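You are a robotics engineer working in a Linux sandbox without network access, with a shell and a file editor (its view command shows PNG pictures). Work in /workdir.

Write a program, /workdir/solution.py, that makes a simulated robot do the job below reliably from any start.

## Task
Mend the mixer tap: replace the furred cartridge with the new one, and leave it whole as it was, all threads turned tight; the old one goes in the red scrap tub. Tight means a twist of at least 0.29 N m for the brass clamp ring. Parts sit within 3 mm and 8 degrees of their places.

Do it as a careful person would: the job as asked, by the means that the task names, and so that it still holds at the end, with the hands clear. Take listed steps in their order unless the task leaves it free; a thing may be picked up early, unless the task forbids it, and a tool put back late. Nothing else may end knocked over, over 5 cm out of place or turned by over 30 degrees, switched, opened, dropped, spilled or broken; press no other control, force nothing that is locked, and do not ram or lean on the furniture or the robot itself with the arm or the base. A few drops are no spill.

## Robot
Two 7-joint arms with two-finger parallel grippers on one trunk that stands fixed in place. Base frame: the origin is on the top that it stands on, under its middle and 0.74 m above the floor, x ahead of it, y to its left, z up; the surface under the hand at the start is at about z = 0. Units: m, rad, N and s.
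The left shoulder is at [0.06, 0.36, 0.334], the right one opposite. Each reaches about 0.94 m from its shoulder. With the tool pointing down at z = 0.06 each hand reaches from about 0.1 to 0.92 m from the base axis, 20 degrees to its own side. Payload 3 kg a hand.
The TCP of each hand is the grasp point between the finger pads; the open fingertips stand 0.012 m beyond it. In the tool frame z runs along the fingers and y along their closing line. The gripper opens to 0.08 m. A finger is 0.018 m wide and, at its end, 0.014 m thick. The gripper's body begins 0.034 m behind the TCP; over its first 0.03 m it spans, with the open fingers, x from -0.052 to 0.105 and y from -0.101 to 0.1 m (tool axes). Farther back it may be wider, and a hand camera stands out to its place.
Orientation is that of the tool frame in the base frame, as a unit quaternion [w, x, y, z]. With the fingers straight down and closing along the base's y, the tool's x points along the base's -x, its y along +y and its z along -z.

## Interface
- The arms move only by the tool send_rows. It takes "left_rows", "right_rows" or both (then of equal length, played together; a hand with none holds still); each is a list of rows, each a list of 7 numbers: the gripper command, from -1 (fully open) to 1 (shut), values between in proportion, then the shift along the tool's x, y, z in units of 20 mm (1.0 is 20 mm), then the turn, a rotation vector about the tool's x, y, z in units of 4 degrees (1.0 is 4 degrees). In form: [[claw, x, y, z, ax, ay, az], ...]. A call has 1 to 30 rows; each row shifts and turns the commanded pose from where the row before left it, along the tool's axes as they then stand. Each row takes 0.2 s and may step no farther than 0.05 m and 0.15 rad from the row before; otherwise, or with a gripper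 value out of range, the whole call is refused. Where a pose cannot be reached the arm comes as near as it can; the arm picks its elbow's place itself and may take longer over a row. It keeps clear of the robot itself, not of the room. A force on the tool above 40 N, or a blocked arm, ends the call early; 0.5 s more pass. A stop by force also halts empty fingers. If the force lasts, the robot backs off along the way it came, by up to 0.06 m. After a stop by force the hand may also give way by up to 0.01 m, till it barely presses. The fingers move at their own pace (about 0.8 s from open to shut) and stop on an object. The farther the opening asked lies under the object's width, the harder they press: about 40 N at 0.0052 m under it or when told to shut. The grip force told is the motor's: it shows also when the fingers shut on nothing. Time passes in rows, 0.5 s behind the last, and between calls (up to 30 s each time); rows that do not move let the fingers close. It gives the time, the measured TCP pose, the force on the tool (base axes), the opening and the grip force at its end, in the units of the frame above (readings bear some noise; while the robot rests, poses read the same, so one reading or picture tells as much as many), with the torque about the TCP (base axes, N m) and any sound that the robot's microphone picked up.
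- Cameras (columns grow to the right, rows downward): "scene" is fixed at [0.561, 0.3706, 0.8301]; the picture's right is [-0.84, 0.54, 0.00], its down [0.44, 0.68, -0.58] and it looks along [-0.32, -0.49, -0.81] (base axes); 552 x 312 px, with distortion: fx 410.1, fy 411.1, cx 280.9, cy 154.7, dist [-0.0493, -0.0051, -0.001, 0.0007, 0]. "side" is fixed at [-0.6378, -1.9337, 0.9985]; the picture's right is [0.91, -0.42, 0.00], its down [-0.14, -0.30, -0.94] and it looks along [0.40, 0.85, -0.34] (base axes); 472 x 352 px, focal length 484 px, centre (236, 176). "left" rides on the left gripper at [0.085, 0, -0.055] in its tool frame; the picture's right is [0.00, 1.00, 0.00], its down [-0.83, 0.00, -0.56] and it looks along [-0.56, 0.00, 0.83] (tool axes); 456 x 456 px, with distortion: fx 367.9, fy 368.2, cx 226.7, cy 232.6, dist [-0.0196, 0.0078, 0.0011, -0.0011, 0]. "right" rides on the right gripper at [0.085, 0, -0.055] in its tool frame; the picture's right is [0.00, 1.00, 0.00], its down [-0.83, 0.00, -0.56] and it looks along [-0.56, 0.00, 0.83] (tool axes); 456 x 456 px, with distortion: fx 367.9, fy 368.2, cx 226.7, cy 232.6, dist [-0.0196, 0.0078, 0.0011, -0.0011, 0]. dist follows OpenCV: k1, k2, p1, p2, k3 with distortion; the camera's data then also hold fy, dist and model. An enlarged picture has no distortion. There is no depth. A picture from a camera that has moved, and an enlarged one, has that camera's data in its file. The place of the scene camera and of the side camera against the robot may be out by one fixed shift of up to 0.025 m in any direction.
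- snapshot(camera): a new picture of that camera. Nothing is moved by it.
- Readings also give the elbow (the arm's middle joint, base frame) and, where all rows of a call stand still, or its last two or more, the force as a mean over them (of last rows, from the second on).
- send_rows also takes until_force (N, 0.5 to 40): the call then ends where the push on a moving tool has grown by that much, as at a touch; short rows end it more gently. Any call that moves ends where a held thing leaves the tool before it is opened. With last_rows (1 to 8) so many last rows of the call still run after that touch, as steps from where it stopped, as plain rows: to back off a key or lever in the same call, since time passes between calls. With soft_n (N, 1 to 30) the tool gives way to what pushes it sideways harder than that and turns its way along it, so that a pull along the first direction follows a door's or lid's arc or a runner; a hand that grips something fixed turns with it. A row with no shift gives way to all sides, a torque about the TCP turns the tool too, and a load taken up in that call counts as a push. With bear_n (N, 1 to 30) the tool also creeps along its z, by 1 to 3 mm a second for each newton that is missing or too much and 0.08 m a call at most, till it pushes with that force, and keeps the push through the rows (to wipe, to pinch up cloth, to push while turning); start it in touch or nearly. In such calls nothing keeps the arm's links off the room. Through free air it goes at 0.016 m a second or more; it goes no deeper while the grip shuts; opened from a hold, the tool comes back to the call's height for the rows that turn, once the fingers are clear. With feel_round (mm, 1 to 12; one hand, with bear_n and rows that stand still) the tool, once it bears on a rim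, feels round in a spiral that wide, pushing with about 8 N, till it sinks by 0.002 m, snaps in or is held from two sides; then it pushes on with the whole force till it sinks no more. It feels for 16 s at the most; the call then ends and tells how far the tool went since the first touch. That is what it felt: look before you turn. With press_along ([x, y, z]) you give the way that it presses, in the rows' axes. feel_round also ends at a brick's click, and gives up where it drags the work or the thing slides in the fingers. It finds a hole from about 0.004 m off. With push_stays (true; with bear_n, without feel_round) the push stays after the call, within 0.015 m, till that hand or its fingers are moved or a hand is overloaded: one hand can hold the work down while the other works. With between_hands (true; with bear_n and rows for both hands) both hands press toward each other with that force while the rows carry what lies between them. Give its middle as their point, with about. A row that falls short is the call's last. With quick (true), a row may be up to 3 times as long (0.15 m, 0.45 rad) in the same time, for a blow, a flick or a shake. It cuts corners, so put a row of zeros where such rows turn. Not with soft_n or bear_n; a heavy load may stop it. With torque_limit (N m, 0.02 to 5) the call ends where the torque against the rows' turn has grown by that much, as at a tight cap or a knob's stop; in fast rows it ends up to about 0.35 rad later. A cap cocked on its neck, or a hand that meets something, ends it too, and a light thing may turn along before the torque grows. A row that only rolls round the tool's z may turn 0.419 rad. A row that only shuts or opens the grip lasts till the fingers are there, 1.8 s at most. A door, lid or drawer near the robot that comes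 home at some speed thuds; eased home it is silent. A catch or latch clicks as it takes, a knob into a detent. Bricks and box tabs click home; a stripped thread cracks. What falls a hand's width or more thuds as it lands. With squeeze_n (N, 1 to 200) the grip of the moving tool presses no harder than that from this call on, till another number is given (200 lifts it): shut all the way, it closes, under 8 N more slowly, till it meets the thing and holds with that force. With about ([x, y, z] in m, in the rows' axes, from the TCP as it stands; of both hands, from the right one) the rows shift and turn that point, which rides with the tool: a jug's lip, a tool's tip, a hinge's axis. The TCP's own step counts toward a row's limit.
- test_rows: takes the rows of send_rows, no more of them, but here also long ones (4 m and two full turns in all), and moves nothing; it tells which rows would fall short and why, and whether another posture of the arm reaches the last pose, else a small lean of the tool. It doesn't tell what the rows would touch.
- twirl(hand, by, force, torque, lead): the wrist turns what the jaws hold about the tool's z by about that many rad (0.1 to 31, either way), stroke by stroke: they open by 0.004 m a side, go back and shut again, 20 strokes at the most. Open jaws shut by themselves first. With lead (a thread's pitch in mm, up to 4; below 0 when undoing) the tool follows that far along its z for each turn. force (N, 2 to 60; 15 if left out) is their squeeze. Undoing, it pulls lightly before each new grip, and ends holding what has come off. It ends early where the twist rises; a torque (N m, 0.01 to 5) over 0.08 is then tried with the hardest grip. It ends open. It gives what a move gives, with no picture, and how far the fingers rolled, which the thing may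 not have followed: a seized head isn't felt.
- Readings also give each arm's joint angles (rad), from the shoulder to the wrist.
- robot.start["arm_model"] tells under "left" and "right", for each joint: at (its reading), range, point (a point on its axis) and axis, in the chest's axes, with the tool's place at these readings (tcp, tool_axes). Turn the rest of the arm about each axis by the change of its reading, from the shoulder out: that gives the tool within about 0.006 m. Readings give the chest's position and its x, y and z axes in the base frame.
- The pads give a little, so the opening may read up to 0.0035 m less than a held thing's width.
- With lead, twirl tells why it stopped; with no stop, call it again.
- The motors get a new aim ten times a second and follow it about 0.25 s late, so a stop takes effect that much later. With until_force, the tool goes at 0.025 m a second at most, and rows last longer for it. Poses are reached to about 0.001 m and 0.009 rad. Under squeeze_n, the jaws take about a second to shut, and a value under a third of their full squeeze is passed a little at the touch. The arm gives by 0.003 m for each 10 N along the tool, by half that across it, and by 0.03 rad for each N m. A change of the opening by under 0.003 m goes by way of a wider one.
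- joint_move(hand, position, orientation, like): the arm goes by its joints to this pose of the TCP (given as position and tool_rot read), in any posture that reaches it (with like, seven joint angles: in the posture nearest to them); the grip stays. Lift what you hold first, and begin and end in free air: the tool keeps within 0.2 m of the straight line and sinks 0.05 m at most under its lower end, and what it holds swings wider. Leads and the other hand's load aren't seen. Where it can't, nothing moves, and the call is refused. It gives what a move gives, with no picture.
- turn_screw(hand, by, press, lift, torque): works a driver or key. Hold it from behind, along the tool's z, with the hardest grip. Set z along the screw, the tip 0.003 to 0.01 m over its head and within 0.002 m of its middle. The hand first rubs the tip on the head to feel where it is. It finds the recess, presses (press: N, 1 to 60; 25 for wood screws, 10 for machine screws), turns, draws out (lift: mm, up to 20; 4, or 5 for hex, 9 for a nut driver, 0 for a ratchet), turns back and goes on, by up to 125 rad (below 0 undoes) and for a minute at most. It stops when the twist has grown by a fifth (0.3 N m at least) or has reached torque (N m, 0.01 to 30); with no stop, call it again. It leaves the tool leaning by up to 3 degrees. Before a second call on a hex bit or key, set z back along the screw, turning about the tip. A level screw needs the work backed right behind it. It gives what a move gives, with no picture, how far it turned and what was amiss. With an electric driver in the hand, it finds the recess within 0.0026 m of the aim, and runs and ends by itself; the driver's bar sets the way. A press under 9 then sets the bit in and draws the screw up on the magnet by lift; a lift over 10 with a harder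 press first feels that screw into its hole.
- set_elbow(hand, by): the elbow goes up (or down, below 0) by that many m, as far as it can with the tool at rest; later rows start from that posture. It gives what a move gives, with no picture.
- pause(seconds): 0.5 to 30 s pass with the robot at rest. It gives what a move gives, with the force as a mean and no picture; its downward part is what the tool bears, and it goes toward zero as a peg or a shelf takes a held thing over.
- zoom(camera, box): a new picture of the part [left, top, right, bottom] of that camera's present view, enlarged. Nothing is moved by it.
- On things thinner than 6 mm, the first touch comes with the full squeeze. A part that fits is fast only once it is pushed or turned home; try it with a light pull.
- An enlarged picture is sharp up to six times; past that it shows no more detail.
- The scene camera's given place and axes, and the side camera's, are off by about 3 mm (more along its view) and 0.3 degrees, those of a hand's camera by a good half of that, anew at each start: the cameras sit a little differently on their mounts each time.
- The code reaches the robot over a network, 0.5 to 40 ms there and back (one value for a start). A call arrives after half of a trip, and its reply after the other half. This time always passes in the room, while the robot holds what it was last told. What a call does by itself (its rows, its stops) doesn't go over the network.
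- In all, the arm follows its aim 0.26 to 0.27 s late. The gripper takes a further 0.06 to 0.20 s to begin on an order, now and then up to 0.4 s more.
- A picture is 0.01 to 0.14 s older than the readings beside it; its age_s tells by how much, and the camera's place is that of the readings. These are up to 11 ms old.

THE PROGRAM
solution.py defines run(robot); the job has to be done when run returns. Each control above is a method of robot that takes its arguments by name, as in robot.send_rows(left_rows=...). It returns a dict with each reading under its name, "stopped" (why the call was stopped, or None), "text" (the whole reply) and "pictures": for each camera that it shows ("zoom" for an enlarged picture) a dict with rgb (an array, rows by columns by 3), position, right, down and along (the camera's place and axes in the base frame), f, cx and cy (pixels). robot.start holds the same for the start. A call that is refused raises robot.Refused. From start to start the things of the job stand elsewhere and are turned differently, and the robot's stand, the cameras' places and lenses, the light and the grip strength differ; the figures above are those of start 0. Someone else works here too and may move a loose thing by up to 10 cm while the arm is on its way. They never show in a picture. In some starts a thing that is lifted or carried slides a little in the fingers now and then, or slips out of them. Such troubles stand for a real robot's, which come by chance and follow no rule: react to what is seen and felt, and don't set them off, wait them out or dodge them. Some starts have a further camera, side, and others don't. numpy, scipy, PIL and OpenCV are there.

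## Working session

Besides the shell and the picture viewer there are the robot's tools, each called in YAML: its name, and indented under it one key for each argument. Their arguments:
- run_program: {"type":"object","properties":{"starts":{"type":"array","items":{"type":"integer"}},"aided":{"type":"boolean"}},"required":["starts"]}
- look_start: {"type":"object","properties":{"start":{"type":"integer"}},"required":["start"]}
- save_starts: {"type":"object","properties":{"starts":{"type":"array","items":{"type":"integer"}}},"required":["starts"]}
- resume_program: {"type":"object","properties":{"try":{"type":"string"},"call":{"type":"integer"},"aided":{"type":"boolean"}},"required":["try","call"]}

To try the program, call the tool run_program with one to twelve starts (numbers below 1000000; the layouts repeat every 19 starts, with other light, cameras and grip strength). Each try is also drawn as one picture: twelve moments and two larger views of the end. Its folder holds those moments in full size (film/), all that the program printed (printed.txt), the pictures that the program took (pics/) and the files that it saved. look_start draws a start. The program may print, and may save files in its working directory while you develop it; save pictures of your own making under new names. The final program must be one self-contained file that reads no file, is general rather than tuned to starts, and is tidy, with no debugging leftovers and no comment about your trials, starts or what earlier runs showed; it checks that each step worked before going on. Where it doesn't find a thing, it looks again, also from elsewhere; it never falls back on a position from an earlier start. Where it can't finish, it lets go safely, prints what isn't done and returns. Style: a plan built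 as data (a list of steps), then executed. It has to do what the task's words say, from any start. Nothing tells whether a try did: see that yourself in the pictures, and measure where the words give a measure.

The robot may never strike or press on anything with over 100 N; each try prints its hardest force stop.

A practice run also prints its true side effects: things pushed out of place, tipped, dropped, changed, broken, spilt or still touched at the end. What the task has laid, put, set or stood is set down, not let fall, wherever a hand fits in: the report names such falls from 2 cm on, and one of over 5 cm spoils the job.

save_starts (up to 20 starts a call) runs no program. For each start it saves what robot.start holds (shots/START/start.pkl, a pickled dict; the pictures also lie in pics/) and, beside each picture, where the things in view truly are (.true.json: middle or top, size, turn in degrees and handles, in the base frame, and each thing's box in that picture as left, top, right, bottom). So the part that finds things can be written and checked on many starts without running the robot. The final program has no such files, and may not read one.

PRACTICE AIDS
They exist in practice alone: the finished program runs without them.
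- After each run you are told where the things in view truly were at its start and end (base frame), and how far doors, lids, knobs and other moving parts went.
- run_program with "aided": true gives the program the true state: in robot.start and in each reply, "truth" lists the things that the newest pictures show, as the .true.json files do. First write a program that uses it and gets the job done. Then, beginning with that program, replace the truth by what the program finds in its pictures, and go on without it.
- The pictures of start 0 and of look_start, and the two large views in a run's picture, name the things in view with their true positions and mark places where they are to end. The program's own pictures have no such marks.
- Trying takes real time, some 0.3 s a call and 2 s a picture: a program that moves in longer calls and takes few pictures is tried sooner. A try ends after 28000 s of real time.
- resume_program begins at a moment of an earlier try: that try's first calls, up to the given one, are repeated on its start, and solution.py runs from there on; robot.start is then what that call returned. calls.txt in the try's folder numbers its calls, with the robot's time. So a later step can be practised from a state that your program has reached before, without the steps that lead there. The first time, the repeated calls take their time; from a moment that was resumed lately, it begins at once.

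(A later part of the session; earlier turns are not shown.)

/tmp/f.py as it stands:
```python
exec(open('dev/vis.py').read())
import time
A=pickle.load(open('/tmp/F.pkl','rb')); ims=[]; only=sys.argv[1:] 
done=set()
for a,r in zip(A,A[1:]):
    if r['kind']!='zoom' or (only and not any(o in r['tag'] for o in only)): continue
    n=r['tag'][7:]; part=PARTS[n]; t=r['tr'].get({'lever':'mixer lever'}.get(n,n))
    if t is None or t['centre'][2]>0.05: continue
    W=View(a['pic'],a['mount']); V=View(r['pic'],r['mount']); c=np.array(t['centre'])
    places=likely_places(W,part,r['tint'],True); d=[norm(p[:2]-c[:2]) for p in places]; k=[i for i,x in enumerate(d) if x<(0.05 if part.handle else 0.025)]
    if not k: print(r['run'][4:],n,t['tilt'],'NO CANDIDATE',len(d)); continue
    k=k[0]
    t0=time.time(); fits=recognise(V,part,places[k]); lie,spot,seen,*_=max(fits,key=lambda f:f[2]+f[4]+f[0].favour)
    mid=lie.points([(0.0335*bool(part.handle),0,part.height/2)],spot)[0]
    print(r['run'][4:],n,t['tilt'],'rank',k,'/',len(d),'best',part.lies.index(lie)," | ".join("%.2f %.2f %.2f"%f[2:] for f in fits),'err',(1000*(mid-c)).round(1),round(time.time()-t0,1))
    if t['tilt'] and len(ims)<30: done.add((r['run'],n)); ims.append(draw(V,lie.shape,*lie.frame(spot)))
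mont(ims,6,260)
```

```bash
cd /workdir && ls && ls src dev && wc -l src/*.py && cat mk.sh && cat dev/mkres.py
```

```text
__pycache__
dev
mk.sh
pics
runs
shots
solution.py
src
src_022
src_029
src_031
src_034
src_038
src_039
src_041
start0
dev:
aid.py
c1.py
devhead.py
e1.py
e10.py
e11.py
e2.py
e3.py
e4.py
e5.py
e6.py
e7.py
e8.py
e9.py
ed.py
geo.py
inj.py
inj2.py
inj3.py
kin.py
ld.py
lib0.py
mkres.py
mont.py
off.py
room0.pkl
room1.pkl
room10.pkl
room11.pkl
room12.pkl
room13.pkl
room14.pkl
room15.pkl
room16.pkl
room17.pkl
room18.pkl
room2.pkl
room3.pkl
room4.pkl
room5.pkl
room6.pkl
room7.pkl
room8.pkl
room9.pkl
show.sh
sm.py
t_ik.py
trace.py
unused.py
vis.py
x1.py
x2.py
x3.py
x4.py
x5.py
xhead.py

src:
00_head.py
10_arm.py
20_view.py
30_tap.py
40_parts.py
50_room.py
60_hand.py
70_job.py
90_plan.py
    24 src/00_head.py
   222 src/10_arm.py
    87 src/20_view.py
   137 src/30_tap.py
   458 src/40_parts.py
   176 src/50_room.py
   279 src/60_hand.py
   700 src/70_job.py
    49 src/90_plan.py
  2132 total
#!/bin/bash
cd /workdir; cat src/*.py > solution.py; for f in "$@"; do cat dev/$f.py >> solution.py; done; python3 -m py_compile solution.py && wc -l solution.py
exec(open('dev/off.py').read())
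import base64,zlib
def mkres(run,tap,tub,cart,code,first):
    j=plain_job(run,tap,tub,cart)
    Z=[View(plain(run,f.split('/')[-1][:-4])) for f in sorted(glob.glob(f'runs/{run}/pics/*_zoom.png'))[:12]]
    tap,mount=adjust_tap([v for v in Z if 0.3<v.eye[2]<0.42],j.room.tap); print(tap,mount)
    s=pickle.load(open(f"shots/{run.split('start')[1]}/start.pkl",'rb'))
    d=dict(room={k:getattr(j.room,k) for k in 'bare from_bare from_edge from_strange strange fringe table_tint tub'.split()}|{'tap':tap},mount=mount,model=s['arm_model'],chest=s['chest position'])
    open('dev/res.py','w').write(f'''
import base64,zlib
_d=pickle.loads(zlib.decompress(base64.b64decode({base64.b64encode(zlib.compress(pickle.dumps(d)))!r})))
_init2=Job.__init__
def _res(j,robot):
    robot.start.setdefault('arm_model',_d['model']); robot.start.setdefault('chest position',_d['chest'])
    _init2(j,robot); j.hand.mount=_d['mount']
    for k,v in _d['room'].items(): setattr(j.room,k,v)
    j.note_tap(j.room.tap); P=j.parts
    def put(k,*s,place='table'): P[k].place,P[k].spot=place,np.array(s,float)
    put('new cartridge',*{cart})
{code}
Job.__init__=_res
PLAN[:]={first}
''')
```

```bash
cd /workdir && cat src/00_head.py src/70_job.py
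```

```text
"""Replaces the cartridge of a mixer tap with one arm, guided by that hand's camera and by touch.

A pose is the array [x, y, z, yaw, pitch, roll] (m and degrees; all angles zero: fingers straight down,
the camera on the side of the base's -x). Yaw is never wrapped, so that the wrist turns the right way round.
"""
import re
from contextlib import suppress
from dataclasses import dataclass
from functools import cache, cached_property, partial
from itertools import islice, permutations, product

import cv2
import numpy as np
from scipy import ndimage
from scipy.optimize import least_squares
from scipy.spatial.transform import Rotation


class Trouble(Exception):
    """A step did not work out, but may be tried again."""


class NoWay(Trouble):
    """None of the poses asked for is both clear and in reach."""


# ---------------------------------------------------------------- the job

PITCH = 0.0015
THREAD_RISE = 0.005
GOOD_FIT, FAIR_FIT, POOR_FIT = 0.55, 0.46, 0.34
DRAG = 0.07
TIPPING_HEIGHT = 0.045
TIPPING_TURNS = (-55, -80, -105, -30, 25, 50, -130)
TIPPING_SWINGS = (0, 40, -40, 80)
TIGHT = (0.38, 0.36, 0.34, 0.32, 0.3)
SEARCH = [((0, 0), 0), ((0, 0), 4), ((0, 0), -4)] + [(0.0016 * heading(a), 0) for a in (0, 180, 60, 240, 120, 300)]


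def way_out(pose):
    """The poses by which a leaning hand leaves a part: back along the fingers, then up and upright."""
    back = drawn_back(pose, 0.05)
    return [back, changed(back, z=back[2] + 0.07, pitch=0.0)]


class Job:
    """The steps of the repair. Each goes by what is known of its part, so that it can be begun again."""

    def __init__(self, robot):
        self.parts = make_parts()
        self.arm, self.other = Arm(robot, "left"), Arm(robot, "right")
        self.room = Room(list(self.parts.values()), [self.arm.shoulder, self.other.shoulder], self.arm.pose)
        self.hand = Hand(robot, self.arm, self.room)
        self.least_views = 3
        self.window = None
        self.lever_yaw = None

    # ------------------------------------------------------------ looking

    def make_room(self):
        if not self.other.park():
            raise Trouble("the other arm did not get out of the way")

    def survey(self):
        """Finds the tap, the tub and the new cartridge, from as many viewpoints as it takes."""
        room, cartridge, views, best = self.room, self.parts["new cartridge"], [], 0.0
        for view in self.hand.views():
            views.append(view)
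            room.learn_table(views)
            for score, plate in find_plates(view):
                if score > best and (tap := self.read_direction(view, plate)) is not None:
                    best, room.tap = score, tap
            if (tub := find_tub(view)) is not None:
                room.tub = tub
            if places := likely_places(view, cartridge, room.table_tint):
                cartridge.spot = np.r_[places[0], 0.0]
            missing = any(found is None for found in (room.tap, room.tub, cartridge.spot))
            if len(views) >= self.least_views and not missing:
                break
        self.least_views += 1
        if not views or missing:
            raise Trouble("the tap, the tub or the new cartridge is nowhere to be seen")
        self.note_tap(room.tap)
        room.chart(views)
        self.measure_tap()

    def read_direction(self, view, plate):
        """The tap's spot from its plate and the dots on its lever; None if there are no dots over that plate."""
        hub = np.r_[plate[:2], DOTS[0, 2]]
        dots = find_dots(self.hand.zoom(view, hub, 0.06), hub, 0.018) if view.shows(hub, 12) else None
        return None if dots is None else np.r_[plate[:2], 0.0, wrap(plate[3], bearing(dots[1] - dots[0]) - 90, 180)]

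    def note_tap(self, tap):
        self.room.tap = tap
        for part in self.parts.values():
            if part.place == "tap":
                part.spot = self.seat_of(part)

    def seat_of(self, part):
        return self.room.tap + (0, 0, part.seat, 0)

    def in_tub(self, part):
        return part.place == "table" and self.room.ground(part.spot)[0] == "tub"

    def measure_tap(self):
        """Looks at the tap from several sides, as far round as there is room. That also tells how the camera sits."""
        tap, views = self.room.tap, []
        for turn in (50, 0, -50, -100):
            yaw = self.arm.natural_yaw(tap) + turn * self.arm.outward
            choices = [[pose_at(tap[:2] - back * heading(yaw + play), z, yaw + play, pitch)]
                       for play in (0, -0.3 * turn) for back, z, pitch in ((0.0, 0.27, 10), (0.06, 0.3, 8))]
            choice, route = self.hand.find_way(choices) or (None, None)
            if choice and self.hand.follow(route):
                views.append(self.hand.zoom(self.hand.snapshot(), tap[:3] + 0.03 * UP, 0.1))
            if turn < 0 and choice is not choices[0]:
                break
        tap, self.hand.mount = adjust_tap(views, tap)
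        self.note_tap(tap)

    def sees(self, view, part):
        """Whether a view shows a part lying loose. If so, its spot and the way it lies are noted."""
        room, anyhow = self.room, part.place == "lost" or part.fallen
        if (tub := find_tub(view)) is not None and norm(tub[:2] - room.tub[:2]) > 0.015:
            room.tub = tub
        places = [place for place in likely_places(view, part, room.table_tint, anyhow)
                  if room.admits(part, place) and not room.behind_tap(place, view.eye)]
        best = (max(FAIR_FIT - 0.06 * part.misses, POOR_FIT), None, None)
        for place in sorted(places[:6], key=lambda place: norm(place[:2] - part.spot[:2])):
            place[2] = room.ground(place)[1]
            close = self.hand.zoom(view, place + part.height / 2 * UP, 0.045 + part.handle / (2 if anyhow else 5))
            score, lie, spot = recognise(close, part, place)
            if lie and (score := score + room.credit(part, lie, spot)) > best[0] and room.admits(part, spot):
                best = (score, lie, spot)
            if best[0] > GOOD_FIT:
                break
        if best[1]:
            part.place, part.lie, part.spot = "table", *best[1:]
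        return bool(best[1])

    def sees_on_tap(self, part):
        """Whether a part is seen on the tap, from right above it. If so, its spot and the way it lies are noted."""
        spot = self.seat_of(part)
        close = self.hand.zoom(self.hand.snapshot(), spot[:3] + (part.height / 2 + 0.01) * UP, 0.05)
        if lean := recognise_lean(close, part, spot, self.room.table_tint):
            part.place, part.lie, part.spot = "tap", *lean
            return True
        if part.handle and (tipped := tipped_lever(close, spot)) is not None:
            part.place, part.lie, part.spot = "tap", part.upright, tipped
            return True
        if part.handle and (turned := measure(close, part, part.upright, spot)) is not None:
            spot[3] = wrap(turned[3], spot[3])
        rise, seen = measure_on_tap(close, part, spot)
        spot[2] += max(rise, 0.0)
        if seen < 0.66 or rise < -0.0025 or self.colour_share(close, part, part.rim(spot)) < 0.4:
            return False
        part.place, part.lie, part.spot = "tap", part.upright, spot
        return True

    def colour_share(self, view, part, points):
        return has_colour(view.colours(points), part.colour, self.room.table_tint).mean()

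    def find(self, part):
        """Looks for a part all over the table and on the tap; on the tap first, if it was lost over it."""
        def on_table():
            return any(self.sees(view, part) for view in self.hand.views(part.spot))

        def on_tap():
            ways = [[pose_at(self.room.tap, OVER_TAP, yaw)] for yaw in self.tap_yaws(part)]
            self.hand.go(ways, ["tap"], "to the tap")
            return self.sees_on_tap(part)

        over_tap = norm(part.spot[:2] - self.room.tap[:2]) < 0.03
        if not (on_tap() or on_table() if over_tap else on_table() or on_tap()):
            part.place, part.misses = "lost", part.misses + 1
            raise Trouble(f"the {part.name} is nowhere to be seen")

    def look_for_tub(self):
        tubs = (find_tub(view) for view in self.hand.views(self.room.tub))
        self.room.tub = next((tub for tub in tubs if tub is not None), self.room.tub)

    # ------------------------------------------------------------ taking hold

    def grip_yaws(self, hold, spot):
        """The yaws at which the fingers can take a part on a spot, the easiest first."""
        if hold.play == 90:
            return self.hand.yaws(spot)
        turns = np.linspace(-hold.play, hold.play, 2 * int(np.ceil(hold.play / 10)) + 1)
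        square, natural = spot[3] + hold.turn, self.arm.natural_yaw(spot)
        yaws = [(self.arm.yaw_near(square + half + turn, spot), turn) for half in (0, 180) for turn in turns]
        return [yaw for yaw, _ in sorted(yaws, key=lambda pair: abs(pair[0] - natural) + 2 * abs(pair[1]))]

    def tap_yaws(self, part):
        """The yaws at which the hand can work on an upright part at the tap, the surest first."""
        yaws = self.grip_yaws(part.hold, self.room.tap)
        if self.window is None:
            return yaws
        within = sorted((yaw for yaw in yaws if self.window[0] <= yaw <= self.window[1]),
                        key=lambda yaw: abs(yaw - np.mean(self.stroke_ends())))
        return [self.lever_yaw] + within if part.handle else within

    def close_on(self, part, goal, width):
        """Brings the open fingers round a part, along their own direction, and shuts them."""
        self.hand.failed_grips.append(goal)
        above = drawn_back(goal, part.block().top + 0.018 - goal[2])
        self.hand.descend(above)
        self.arm.settle(above, within=0.0012)
        if self.hand.feel(drawn_back(goal, 0.0015), force=4, step=0.005):
            raise Trouble(f"the fingers did not get round the {part.name}")
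        self.arm.settle(goal)
        if not self.hand.shut_on(width, gently=part.fallen):
            part.place = "lost"
            raise Trouble(f"the fingers did not find the {part.name}")
        self.hand.failed_grips.pop()

    def grip_on_tap(self, part):
        """Grips a part on the tap; if that can be, at a yaw that leaves the wrist some play."""
        hold, spot, yaws = part.lie.holds[0], part.spot, self.tap_yaws(part)
        if part.fallen:
            yaws = sorted(self.grip_yaws(hold, spot), key=lambda yaw: abs(yaw - hold.square_yaw(spot, yaw)))
        ways = [[hold.pose(spot, yaw + turn) for turn in (play, -play, 0)] for play, yaw in product((8, 0), yaws)]
        ways = [[changed(way[-1], z=OVER_TAP), *way] for way in ways]
        self.hand.open(hold.width + hold.spare - 0.004)
        self.close_on(part, self.hand.go(ways, ["tap"], "to the tap")[-1], hold.width)
        if part.handle:
            self.lever_yaw = self.arm.aim[3]

    def lift_off(self, part):
        start = self.arm.aim[2]
        self.hand.take_hold(part, part.lie.holds[0].width)
        if not self.arm.move(changed(self.arm.aim, z=start + 0.02), step=0.002, until_force=25):
            self.hand.check_hold()
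            self.hand.feel_down(start)
            part.place, self.hand.held = "tap", None
            raise Trouble(f"the {part.name} does not come off")
        self.hand.rise(OVER_TAP)

    def ways_to_grip(self, part, twists):
        """The holds of a loose part, each with poses over and round it: a wanted twist first, a leaning hand last."""
        lie, spot = part.lie, part.spot
        for pitches, hold in product(((0,), (25, -25, 45)), lie.holds):
            proper = hold is part.hold and pitches == (0,)
            wanted = [self.arm.yaw_near(spot[3] - twist, spot) for twist in twists if proper]
            grips = [hold.pose(spot, yaw, pitch) for yaw, pitch in product(wanted + self.grip_yaws(hold, spot), pitches)
                     if not (pitch and lie.hinders(hold, spot, yaw, pitch))]
            yield hold, [[drawn_back(grip, part.block().top + 0.07 - grip[2]), grip] for grip in grips]

    def reach_for(self, part, plans):
        """Goes over a loose part, open for the first hold to which there is a way. Gives that hold and that way.

        Ways that lead close to something unknown are tried last.
        """
        for risky in (False, True):
            for hold, ways in plans():
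                self.hand.open(hold.width + hold.spare)
                ways = (way for way in ways if (self.hand.intrusion(way) > SLIGHT) == risky)
                with suppress(NoWay):
                    return hold, self.hand.go(ways, [part, self.room.ground(part.spot)[0]])
        raise NoWay(f"no way to the {part.name}")

    def approach(self, part, plans):
        """Reaches for a loose part till it is seen where the way leads. Gives the hold, its pose and the way.

        A part that is hidden from there is taken on trust, once it has been seen from elsewhere to lie still.
        """
        trusted = False
        for _ in range(4):
            lie, spot = part.lie, part.spot
            hold, way = self.reach_for(part, plans)
            if not (seen := self.sees(self.hand.snapshot(), part) or trusted):
                self.find(part)
            turn = wrap(part.spot[3] - spot[3]) * (lie.directed or (part.keyed and not self.in_tub(part)))
            still = part.lie is lie and norm(part.spot[:3] - spot[:3]) < hold.spare / 3 and abs(turn) < 5
            if seen and still:
                yaw, pitch = way[1][3:5]
                return hold, hold.pose(part.spot, yaw + turn * (hold is not part.hold), pitch), way
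            if part.place != "table":
                break
            trusted = still
        raise Trouble(f"the {part.name} does not stay in one place")

    def pick_up(self, part, twists=()):
        hold, grip, _ = self.approach(part, partial(self.ways_to_grip, part, twists))
        self.close_on(part, grip, hold.width)
        if part.lie.sideways:
            yaw = part.spot[3] + grip[3] - hold.square_yaw(part.spot, grip[3])
            part.spot = np.r_[grip[:2] - hold.ahead * heading(yaw), part.spot[2], yaw]
        self.hand.take_hold(part, hold.width)
        self.hand.move(drawn_back(grip, 0.012), step=0.004)
        self.hand.move(drawn_back(grip, 0.05), step=0.015)

    def fetch(self, part, twists=()):
        """Gets a part into the hand, from the tap or from the table."""
        if part.place == "tap":
            self.grip_on_tap(part)
            self.lift_off(part)
        if part.place == "table":
            self.pick_up_or_free(part, twists)

    # ------------------------------------------------------------ getting at what lies in a tight place

    def pick_up_or_free(self, part, twists=()):
        """Picks a part up. Where there is no way to it, room is made for the next try."""
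        try:
            self.pick_up(part, twists)
        except NoWay:
            if self.in_tub(part):
                raise
            if not self.move_neighbour(part):
< truncated lines 309-418 >
...ground + least_height(end), force=2.5, step=0.0015)
            self.hand.open(hold.width + 0.009)
        self.hand.move(*way_out(self.arm.aim), step=0.005, turn=5)

    # ------------------------------------------------------------ setting down

    def lower_onto(self, z):
        """Lowers the held part till it stands. Tells whether that is at the given height, and not on something else."""
        def height():
            return self.hand.held_spot(self.arm.pose)[2] - z

        self.hand.look_at_load()
        if not (self.hand.feel_down(self.arm.pose[2] - height() + 0.006, step=0.005) or self.hand.feel_down(z + 0.006)):
            raise Trouble(f"nothing bears the {self.hand.held.name}")
        if height() < 0.007 or self.hand.look_at_load():
            return height() < 0.007
        self.hand.press_level()
        return True

    def let_go(self, place, z):
        part = self.hand.held
        part.place, part.spot = place, self.hand.held_spot(self.arm.pose)
        part.spot[2] = z
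        self.hand.open(self.hand.opening + 0.018)
        self.hand.rise(OVER_TAP if place == "tap" else part.block().top + 0.05)

    def free_places(self):
        """The bare places of the table, the handiest first."""
        room, places = self.room, patch((0.3, 0.06, 0.0), 0.42, 0.02).reshape(-1, 3)
        places = places[room.bare[room.index(places)]]
        reach, other_reach, from_tap = (np.linalg.norm(places[:, :2] - at[:2], axis=1)
                                        for at in (self.arm.shoulder, self.other.shoulder, room.tap))
        tall = [part.block() for part in room.parts if part.place == "table" and part.height > 0.05]
        drawbacks = [0.4 - reach, reach - 0.62, 0.2 - places[:, 0], 0.3 - other_reach,
                     0.12 - np.minimum(room.from_edge, room.from_strange)[room.index(places)],
                     *(0.15 - block.distance(places) for block in tall)]
        return places[np.argsort(from_tap + 3 * np.maximum(drawbacks, 0).sum(axis=0))]

    def fits_at(self, part, pose):
        return (self.room.is_free(part, self.hand.held_spot(pose))
                and self.room.clearance(self.hand.points([pose]))[0] > 0.012)

    def ways_to_set_down(self, part, turn):
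        """Poses over and on free places for the held part.

        The hand stands turned by the given angle there, and has room to take the part anew turned the other way.
        """
        for place in self.free_places():
            for yaw in self.arm.natural_yaw(place) + turn + np.array([-10, -30, 10, -50, 30]) * self.arm.outward:
                if self.fits_at(part, pose := self.hand.pose_for(place, yaw)):
                    yield [changed(pose, z=pose[2] + 0.06), changed(pose, yaw=yaw - 2 * turn, pitch=0.0), pose]
                    break

    def ways_to_lay_down(self, part):
        """Poses over and on free places for a fallen part, and those that stand it up there; the roomiest first."""
        ways = []
        for place, turn in product(self.free_places()[::2], TIPPING_TURNS * part.fallen):
            yaw = self.arm.natural_yaw(place) + turn * self.arm.outward
            pose = self.hand.pose_for(place, self.arm.yaw_near(yaw - self.hand.twist * part.lie.directed, place))
            if self.room.from_edge[self.room.index(place)] > 0.07 and self.fits_at(part, pose):
                ways += [[changed(pose, z=pose[2] + 0.06), pose, *way]
                         for way in self.ways_to_tip(part, np.r_[place, yaw], [yaw], DEEPEST - SLIGHT)]
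        return sorted(ways, key=lambda way: -min(self.hand.leeway(subdivide(way, 0.1, 30)), 0.02))

    def set_down(self, part, turn=0.0):
        """Sets the held part down on bare table; a fallen one where there is room to stand it up, if that can be."""
        try:
            self.hand.go(self.ways_to_lay_down(part)[:50])
        except NoWay:
            self.hand.go(islice(self.ways_to_set_down(part, turn), 60), purpose="to a free place")
        if not self.lower_onto(0.0):
            self.room.avoid(self.arm.pose, 0.05)
            raise Trouble(f"something lies where the {part.name} was to go")
        self.let_go("table", 0.0)

    # ------------------------------------------------------------ taking apart

    def take_off(self, part):
        if part.place == "lost":
            self.find(part)
        if part.place != "table" or self.room.ground(part.spot)[0] != "table":
            self.fetch(part)
            self.set_down(part)

    def find_window(self):
        """Finds the yaws between which the hand can turn at the tap, both where it is and above."""
        here = self.arm.aim
        ends = [[self.arm.rehearse([changed(here, z=z), changed(here, z=z, yaw=here[3] + turn)])[0][3]
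                 for z in (here[2], OVER_TAP)] for turn in (-140, 140)]
        self.window = (min(max(ends[0]) + 6, here[3]), max(min(ends[1]) - 6, here[3]))

    def stroke_ends(self):
        middle = np.clip(self.arm.natural_yaw(self.room.tap), self.window[0] + 75, self.window[1] - 75)
        return max(self.window[0], middle - 75), min(self.window[1], middle + 75)

    def regrip(self, part, yaw):
        """Lets go of the ring on the tap and takes it again at another yaw."""
        self.hand.open(part.width + 0.012)
        self.hand.move(changed(self.arm.aim, yaw=yaw), turn=20)
        self.arm.settle(pose_at(part.spot, part.spot[2] + part.grip, yaw))
        if not self.hand.shut_on(part.width):
            raise Trouble(f"the fingers did not find the {part.name}")

    def stroke(self, part, start, end, **options):
        """Turns the ring from one yaw toward another. Tells whether it got there."""
        self.regrip(part, start)
        arrived = self.arm.move(changed(self.arm.aim, yaw=end), turn=11, **options)
        rise = PITCH * (self.arm.aim[3] - start) / 360
        part.spot[2] = np.clip(part.spot[2] + rise, part.seat, part.seat + THREAD_RISE)
        return arrived

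    def comes_free(self):
        """Whether the gripped part follows a light pull."""
        start = self.arm.pose[2]
        self.arm.move(changed(self.arm.aim, z=self.arm.aim[2] + 0.005), step=0.001, until_force=8)
        return self.arm.pose[2] > start + 0.003

    def unscrew(self, part):
        if part.place == "lost":
            self.find(part)
        if part.place == "tap":
            self.grip_on_tap(part)
            self.find_window()
            low, high = self.stroke_ends()
            for _ in range(int(2200 / max(high - low, 30))):
                self.stroke(part, low, high)
                if part.spot[2] > part.seat + THREAD_RISE / 2 and self.comes_free():
                    part.spot[2] = self.arm.pose[2] - part.grip
                    self.hand.move(changed(self.arm.aim, yaw=(low + high) / 2), turn=11)
                    self.lift_off(part)
                    break
            else:
                raise Trouble(f"the {part.name} does not come off its thread")
        self.take_off(part)

    def over_tub(self):
        """Whether red, and hardly any bare table, is seen where the tub's floor should be."""
        view, floor = self.hand.snapshot(), placed(patch((0, 0, TUB_FLOOR), 1.0, 0.1) * (0.05, 0.035, 1), self.room.tub)
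        seen = view.colours(floor)[view.shows(floor)]
        return np.mean(redness(seen) > 0.25) > 0.15 and np.mean(is_table(seen, self.room.table_tint)) < 0.08

    def scrap(self, part):
        self.recover(part)
        try:
            self.look_for_tub()
            self.fetch(part)
        except NoWay:
            if self.in_tub(part):
                return
            raise
        floors = placed([(along, 0.0, TUB_FLOOR) for along in (0.0, 0.015, -0.015)], self.room.tub)
        poses = [self.hand.pose_for(floor, yaw) for floor in floors for yaw in self.hand.yaws(floor)]
        try:
            self.hand.go(([changed(pose, z=pose[2] + 0.06), pose] for pose in poses), ["tub"], "to the tub")
        except NoWay:
            self.set_down(part)
            raise
        if not (self.over_tub() and self.lower_onto(TUB_FLOOR)):
            raise Trouble("the tub is no longer in its place")
        self.let_go("table", TUB_FLOOR)
        self.look_for_tub()
        around = patch(part.spot[:3] + 0.02 * UP, 0.03, 0.002)
        if not self.in_tub(part) or self.colour_share(self.hand.snapshot(), part, around) < 0.06:
            part.place = "lost"
            raise Trouble(f"the {part.name} is not seen in the tub")

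    # ------------------------------------------------------------ putting together

    def fit(self, part):
        seat = self.seat_of(part) + (0, 0, THREAD_RISE * part.threaded, 0)
        twists = [] if part.threaded else [seat[3] - yaw for yaw in self.tap_yaws(part)]
        self.stand_up(part)
        if self.in_tub(part):
            self.take_off(part)
        self.fetch(part, twists)
        self.arm.snapped = False
        if not (self.bring_over_tap(part, seat) and self.hand.look_at_load() and self.push_home(part, seat)):
            self.hand.rise(OVER_TAP)
            self.set_down(part, min((wrap(twist - self.hand.twist) / 2 for twist in twists[:5]), key=abs, default=0.0))
            raise Trouble(f"the {part.name} has to be taken anew")
        if part.snaps:
            self.hand.press_till_snap()
        self.let_go("tap", seat[2])
        self.check_seat(part, seat)
        if part.snaps and not self.arm.snapped:
            self.press_with_fingertips(part)
            self.check_seat(part, seat)

    def bring_over_tap(self, part, seat):
        """Tells whether the part could be brought over its seat in the way that it is held."""
        if not self.hand.holds_square:
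            return False
        yaws = [] if part.threaded else [self.arm.yaw_near(seat[3] - self.hand.twist, seat)]
        yaws += [] if part.keyed else self.tap_yaws(part)
        poses = [self.hand.pose_for(seat, yaw) for yaw in yaws]
        try:
            self.hand.go(([changed(pose, z=OVER_TAP), pose] for pose in poses), ["tap"], "to the tap")
        except NoWay:
            return False
        return True

    def push_home(self, part, seat):
        """Lowers the held part onto its seat. Where it catches, it is lifted and tried a little to the side."""
        z = OVER_TAP - 0.012
        for shift, turn in SEARCH:
            turn = 0 if part.handle else turn
            yaw = wrap(seat[3] - self.hand.twist + turn, self.arm.aim[3]) if part.keyed else self.arm.aim[3]
            goal = self.hand.pose_for(seat + (*shift, 0, 0), yaw)
            self.arm.settle(changed(goal, z=z), within=0.0006)
            while True:
                self.hand.feel_down(goal[2] - 0.004, step=0.0015)
                caught = self.arm.pose[2]
                self.hand.bear(14.0 if part.snaps and caught < goal[2] + 0.012 else 5.0)
                if (part.snaps and self.arm.snapped) or self.arm.pose[2] < goal[2] + 0.0025:
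                    return True
                if self.arm.pose[2] > caught - 0.001:
                    break
            z = self.arm.pose[2] + 0.003
            self.hand.move(changed(self.arm.aim, z=z))
            if not self.hand.look_at_load():
                break
        return False

    def press_with_fingertips(self, part):
        top = part.spot[2] + part.height
        self.hand.open(part.bore)
        self.arm.settle(pose_at(part.spot, top + 0.022, self.arm.aim[3]))
        self.hand.feel_down(top - 0.004)
        self.hand.press_till_snap()
        self.hand.rise(OVER_TAP)
        self.hand.open(0.07)
        if not self.arm.snapped:
            raise Trouble(f"the {part.name} does not snap on")

    def check_seat(self, part, seat):
        if not self.sees_on_tap(part):
            part.place = "lost"
            raise Trouble(f"the {part.name} is not seen on the tap")
        if part.spot[2] > seat[2] + 0.003 or abs(part.spot[3] - seat[3]) > 4:
            raise Trouble(f"the {part.name} does not sit right")
        part.spot = seat

    def tighten(self, part):
        self.grip_on_tap(part)
        low, high = self.stroke_ends()
        goals = list(TIGHT)
        for _ in range(int(2600 / max(high - low, 30))):
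            if self.stroke(part, high, low, torque_limit=0.2):
                continue
            twist = self.twist_on(part, goals[0])
            if twist >= goals[0]:
                print(f"  tightened to {twist:.2f} N m")
                self.hand.open(part.width + 0.014)
                self.hand.move(changed(self.arm.aim, yaw=(low + high) / 2), turn=20)
                self.hand.rise(OVER_TAP)
                self.check_seat(part, self.seat_of(part))
                return
            if twist > 0.2 and len(goals) > 1:
                goals.pop(0)
        raise Trouble(f"the {part.name} does not get tight")

    def twist_on(self, part, goal):
        """Turns the ring on in small steps till it bears a twist. Gives the highest steady twist that was felt."""
        low, high = self.stroke_ends()
        self.regrip(part, high)
        felt, best = [], 0.0
        for yaw in np.arange(high, max(low, high - 66), -1.5)[1:]:
            self.hand.move(changed(self.arm.aim, yaw=yaw))
            felt.append(self.arm.read("wrist_torque")[2])
            if np.mean(felt[-2:]) > goal:
                best = max(best, self.steady_twist())
            if best >= goal or (len(felt) > 20 and np.mean(felt) < 0.05):
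                break
        return max(best, min(goal - 0.01, np.percentile(felt, 75)))

    def steady_twist(self):
        readings = []
        while len(readings) < 4 or (len(readings) < 10 and np.mean(readings) > 0.25):
            self.arm.hold_still(1)
            readings.append(self.arm.read("wrist_torque")[2])
        return np.mean(readings)

    # ------------------------------------------------------------ getting clear

    def back_off(self):
        """Gets the hand up into free air after trouble, with what it holds; turned, if it cannot go straight up."""
        if not self.hand.held:
            self.hand.open(max(self.hand.opening, self.arm.gap + 0.012))
        top = changed(self.arm.aim, z=max(self.arm.aim[2], OVER_TAP), roll=0.0)
        goals = [changed(top, yaw=top[3] + turn) for turn in (0, 20, -20, 45, -45)]
        goal = next((goal for goal in goals if not self.arm.rehearse([goal])[1]), top)
        self.arm.move(goal, step=0.005, until_force=20)

    def put_aside(self, but=None):
        """Sets down what the hand holds, unless it is the given part; right below, if no free place is in reach."""
        if self.hand.held not in (None, but):
            try:
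                self.set_down(self.hand.held)
            except NoWay:
                self.hand.feel_down(least_height(self.arm.aim[4]), step=0.004)
                self.let_go("lost", 0.0)

    def clear_hands(self):
        self.put_aside()
        self.back_off()
        self.hand.open(0.08)
        self.arm.move(changed(self.arm.aim, z=max(self.arm.aim[2], 0.28)))
```

```bash
cd /workdir && sed -n 275,400p src/70_job.py; cat src/90_plan.py
```

```text
    # ------------------------------------------------------------ getting at what lies in a tight place

    def pick_up_or_free(self, part, twists=()):
        """Picks a part up. Where there is no way to it, room is made for the next try."""
        try:
            self.pick_up(part, twists)
        except NoWay:
            if self.in_tub(part):
                raise
            if not self.move_neighbour(part):
                self.drag(part)
            raise Trouble(f"the {part.name} lay in a tight place") from None

    def move_neighbour(self, part):
        """Tells whether another part that stands in the way to the given one could be put elsewhere."""
        ground = self.room.ground(part.spot)[0]
        ways = [way for _, ways in self.ways_to_grip(part, ()) for way in ways]

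        def clear_ways(*ignoring):
            return len(list(self.hand.clear_choices(ways, [part, ground, *ignoring])))

        self.room.avoid(part.spot, 0.15)
        for other in self.room.parts:
            if other.place == "table" and not self.in_tub(other) and clear_ways(other) > clear_ways():
                with suppress(NoWay):
                    self.pick_up(other)
                    self.set_down(other)
                    return True
        return False

    def ways_to_drag(self, part):
        """Poses over and on a part, and those by which the shut fingertips draw it to where it has the most room."""
        room, ground = self.room, self.room.ground(part.spot)[0]

        def room_at(shift, *ignoring):
            points = part.outline(part.spot + shift[:4])
            known, strange = room.clearance(points, [part, *ignoring])
            return min(known, room.from_robot(points) + 0.03) - strange

        def is_open(shift):
            return all(room_at(share * shift, ground, "spout") > 0 for share in (0.3, 0.6, 1.0))

        shifts = filter(is_open, (pose_at(DRAG * heading(angle), 0.0, 0.0) for angle in range(0, 360, 30)))
        shifts = sorted(shifts, key=lambda shift: -room_at(shift, "plate"))
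        touches = [pose_at(point, point[2] + least_height(pitch), yaw, pitch)
                   for pitch, yaw, point in product((0, -25, 25, 45), self.hand.yaws(part.spot), part.crest())]
        touches = [touch for touch, in self.hand.clear_choices(([touch] for touch in touches), [part])]
        for shift, touch in product(shifts[:5], touches[::1 + len(touches) // 60]):
            yield [drawn_back(touch, 0.06), touch, touch + shift, drawn_back(touch + shift, 0.06)]

    def drag(self, part):
        self.hand.open(0.0)
        _, touch, end, _ = self.hand.go(self.ways_to_drag(part), [part], f"to the {part.name}")
        self.hand.failed_grips.append(touch)
        part.place, part.spot = "lost", part.spot + (end - touch)[:4]
        if self.hand.feel(drawn_back(touch, 0.008), step=0.004) or self.hand.feel(drawn_back(touch, -0.008)):
            self.arm.move(self.arm.aim + end - touch, step=0.002, bear_n=4)
        self.hand.move(drawn_back(self.arm.aim, 0.06), step=0.01)

    # ------------------------------------------------------------ standing up what has fallen

    def recover(self, part):
        """Finds a lost part. One that rests askew on the tap is laid on the table."""
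        if part.place == "lost":
            self.find(part)
        if part.lie in part.leans:
            if part.place != "table":
                self.take_off(part)
            self.find(part)

    def stand_up(self, part):
        """Finds a lost part, and turns a fallen one onto its foot; elsewhere, if there is no room where it lies."""
        for daring in (SLIGHT, DEEPEST, DEEPEST, DEEPEST):
            self.recover(part)
            if not part.fallen:
                return
            if part.place == "table":
                try:
                    self.tip_over(part, daring)
                except NoWay:
                    self.pick_up_or_free(part)
            if part.place == "hand":
                self.set_down(part)
        raise Trouble(f"the {part.name} does not stand up")

    def ways_to_tip(self, part, spot, yaws, daring):
        """Poses over and round a fallen part, and those of the turns that stand it up, swung to where there is room.

        Daring is how deep the hand may reach into the room that is kept round unknown things.
        """
        for swing, yaw in product(TIPPING_SWINGS, yaws):
            grip = part.lie.holds[0].pose(spot, yaw, part.lie.tips[0][0])
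            way = [drawn_back(grip, 0.09), grip]
            for start, end in part.lie.tips:
                high = changed(way[-1], z=spot[2] + TIPPING_HEIGHT, pitch=start)
                turned = changed(high, yaw=yaw + swing * self.arm.outward, pitch=end)
                way += [high, turned, changed(turned, z=spot[2] + least_height(end))]
            if self.arm.stretch(way[0]) > 0.25 and 0.36 < self.arm.stretch(way[-1]) < 0.82:
                known, strange = self.room.clearance(self.hand.points(way), [part, self.room.ground(spot)[0]])
                if known > 0.006 and strange <= daring:
                    yield way + way_out(way[-1])

    def tip_over(self, part, daring):
        def plans():
            lie, spot = part.lie, part.spot
            turns = (0,) if lie.sideways else (0, 180)
            yaws = [self.arm.yaw_near(spot[3] + turn, spot) for turn in turns] if lie.directed else self.hand.yaws(spot)
            yield lie.holds[0], self.ways_to_tip(part, spot, yaws * part.fallen, daring)

        hold, grip, way = self.approach(part, plans)
        ground, last_yaw = part.spot[2], way[-1][3]
        self.close_on(part, grip, hold.width)
        part.place = "lost"
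        for number, (start, end) in enumerate(part.lie.tips):
            if number:
                self.hand.move(changed(self.arm.aim, pitch=start))
                self.hand.shut_on(hold.width)
            high = changed(self.arm.aim, z=ground + TIPPING_HEIGHT)
            self.hand.move(high, changed(high, yaw=last_yaw, pitch=end), step=0.006, turn=5)
            self.hand.feel_down(ground + least_height(end), force=2.5, step=0.0015)
            self.hand.open(hold.width + 0.009)
        self.hand.move(*way_out(self.arm.aim), step=0.005, turn=5)

    # ------------------------------------------------------------ setting down

    def lower_onto(self, z):


# ---------------------------------------------------------------- the plan

PLAN = [
    ("move the other arm out of the way", Job.make_room, None),
    ("find the tap, the tub and the new cartridge", Job.survey, None),
    ("take off the lever", Job.take_off, "lever"),
    ("take off the chrome dome", Job.take_off, "dome"),
    ("take off the red stop ring", Job.take_off, "stop ring"),
    ("unscrew the brass clamp ring", Job.unscrew, "clamp ring"),
    ("put the furred cartridge in the scrap tub", Job.scrap, "old cartridge"),
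    ("look at the new cartridge", Job.find, "new cartridge"),
    ("fit the new cartridge", Job.fit, "new cartridge"),
    ("set the brass clamp ring on its thread", Job.fit, "clamp ring"),
    ("tighten the brass clamp ring", Job.tighten, "clamp ring"),
    ("fit the red stop ring", Job.fit, "stop ring"),
    ("fit the chrome dome", Job.fit, "dome"),
    ("fit the lever", Job.fit, "lever"),
    ("take the hand away", Job.clear_hands, None),
]
ATTEMPTS, DEAD_ENDS = 12, 3


def carry_out(job, action, part=None):
    """Does one step, trying again after trouble. Tells whether it worked."""
    troubles = []
    while len(troubles) < ATTEMPTS and sum(isinstance(trouble, NoWay) for trouble in troubles) < DEAD_ENDS:
        try:
            if troubles:
                job.back_off()
                job.put_aside(but=job.parts.get(part))
            action(job, job.parts[part]) if part else action(job)
            return True
        except Exception as trouble:
            print(f"  {trouble}")
            troubles.append(trouble)
    return False


def run(robot):
    job = Job(robot)
    for number, (name, action, part) in enumerate(PLAN):
        print(name)
        if not carry_out(job, action, part):
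            carry_out(job, Job.clear_hands)
            print("Not done: " + "; ".join(step[0] for step in PLAN[number:]))
            return
    print("The tap is mended.")
```

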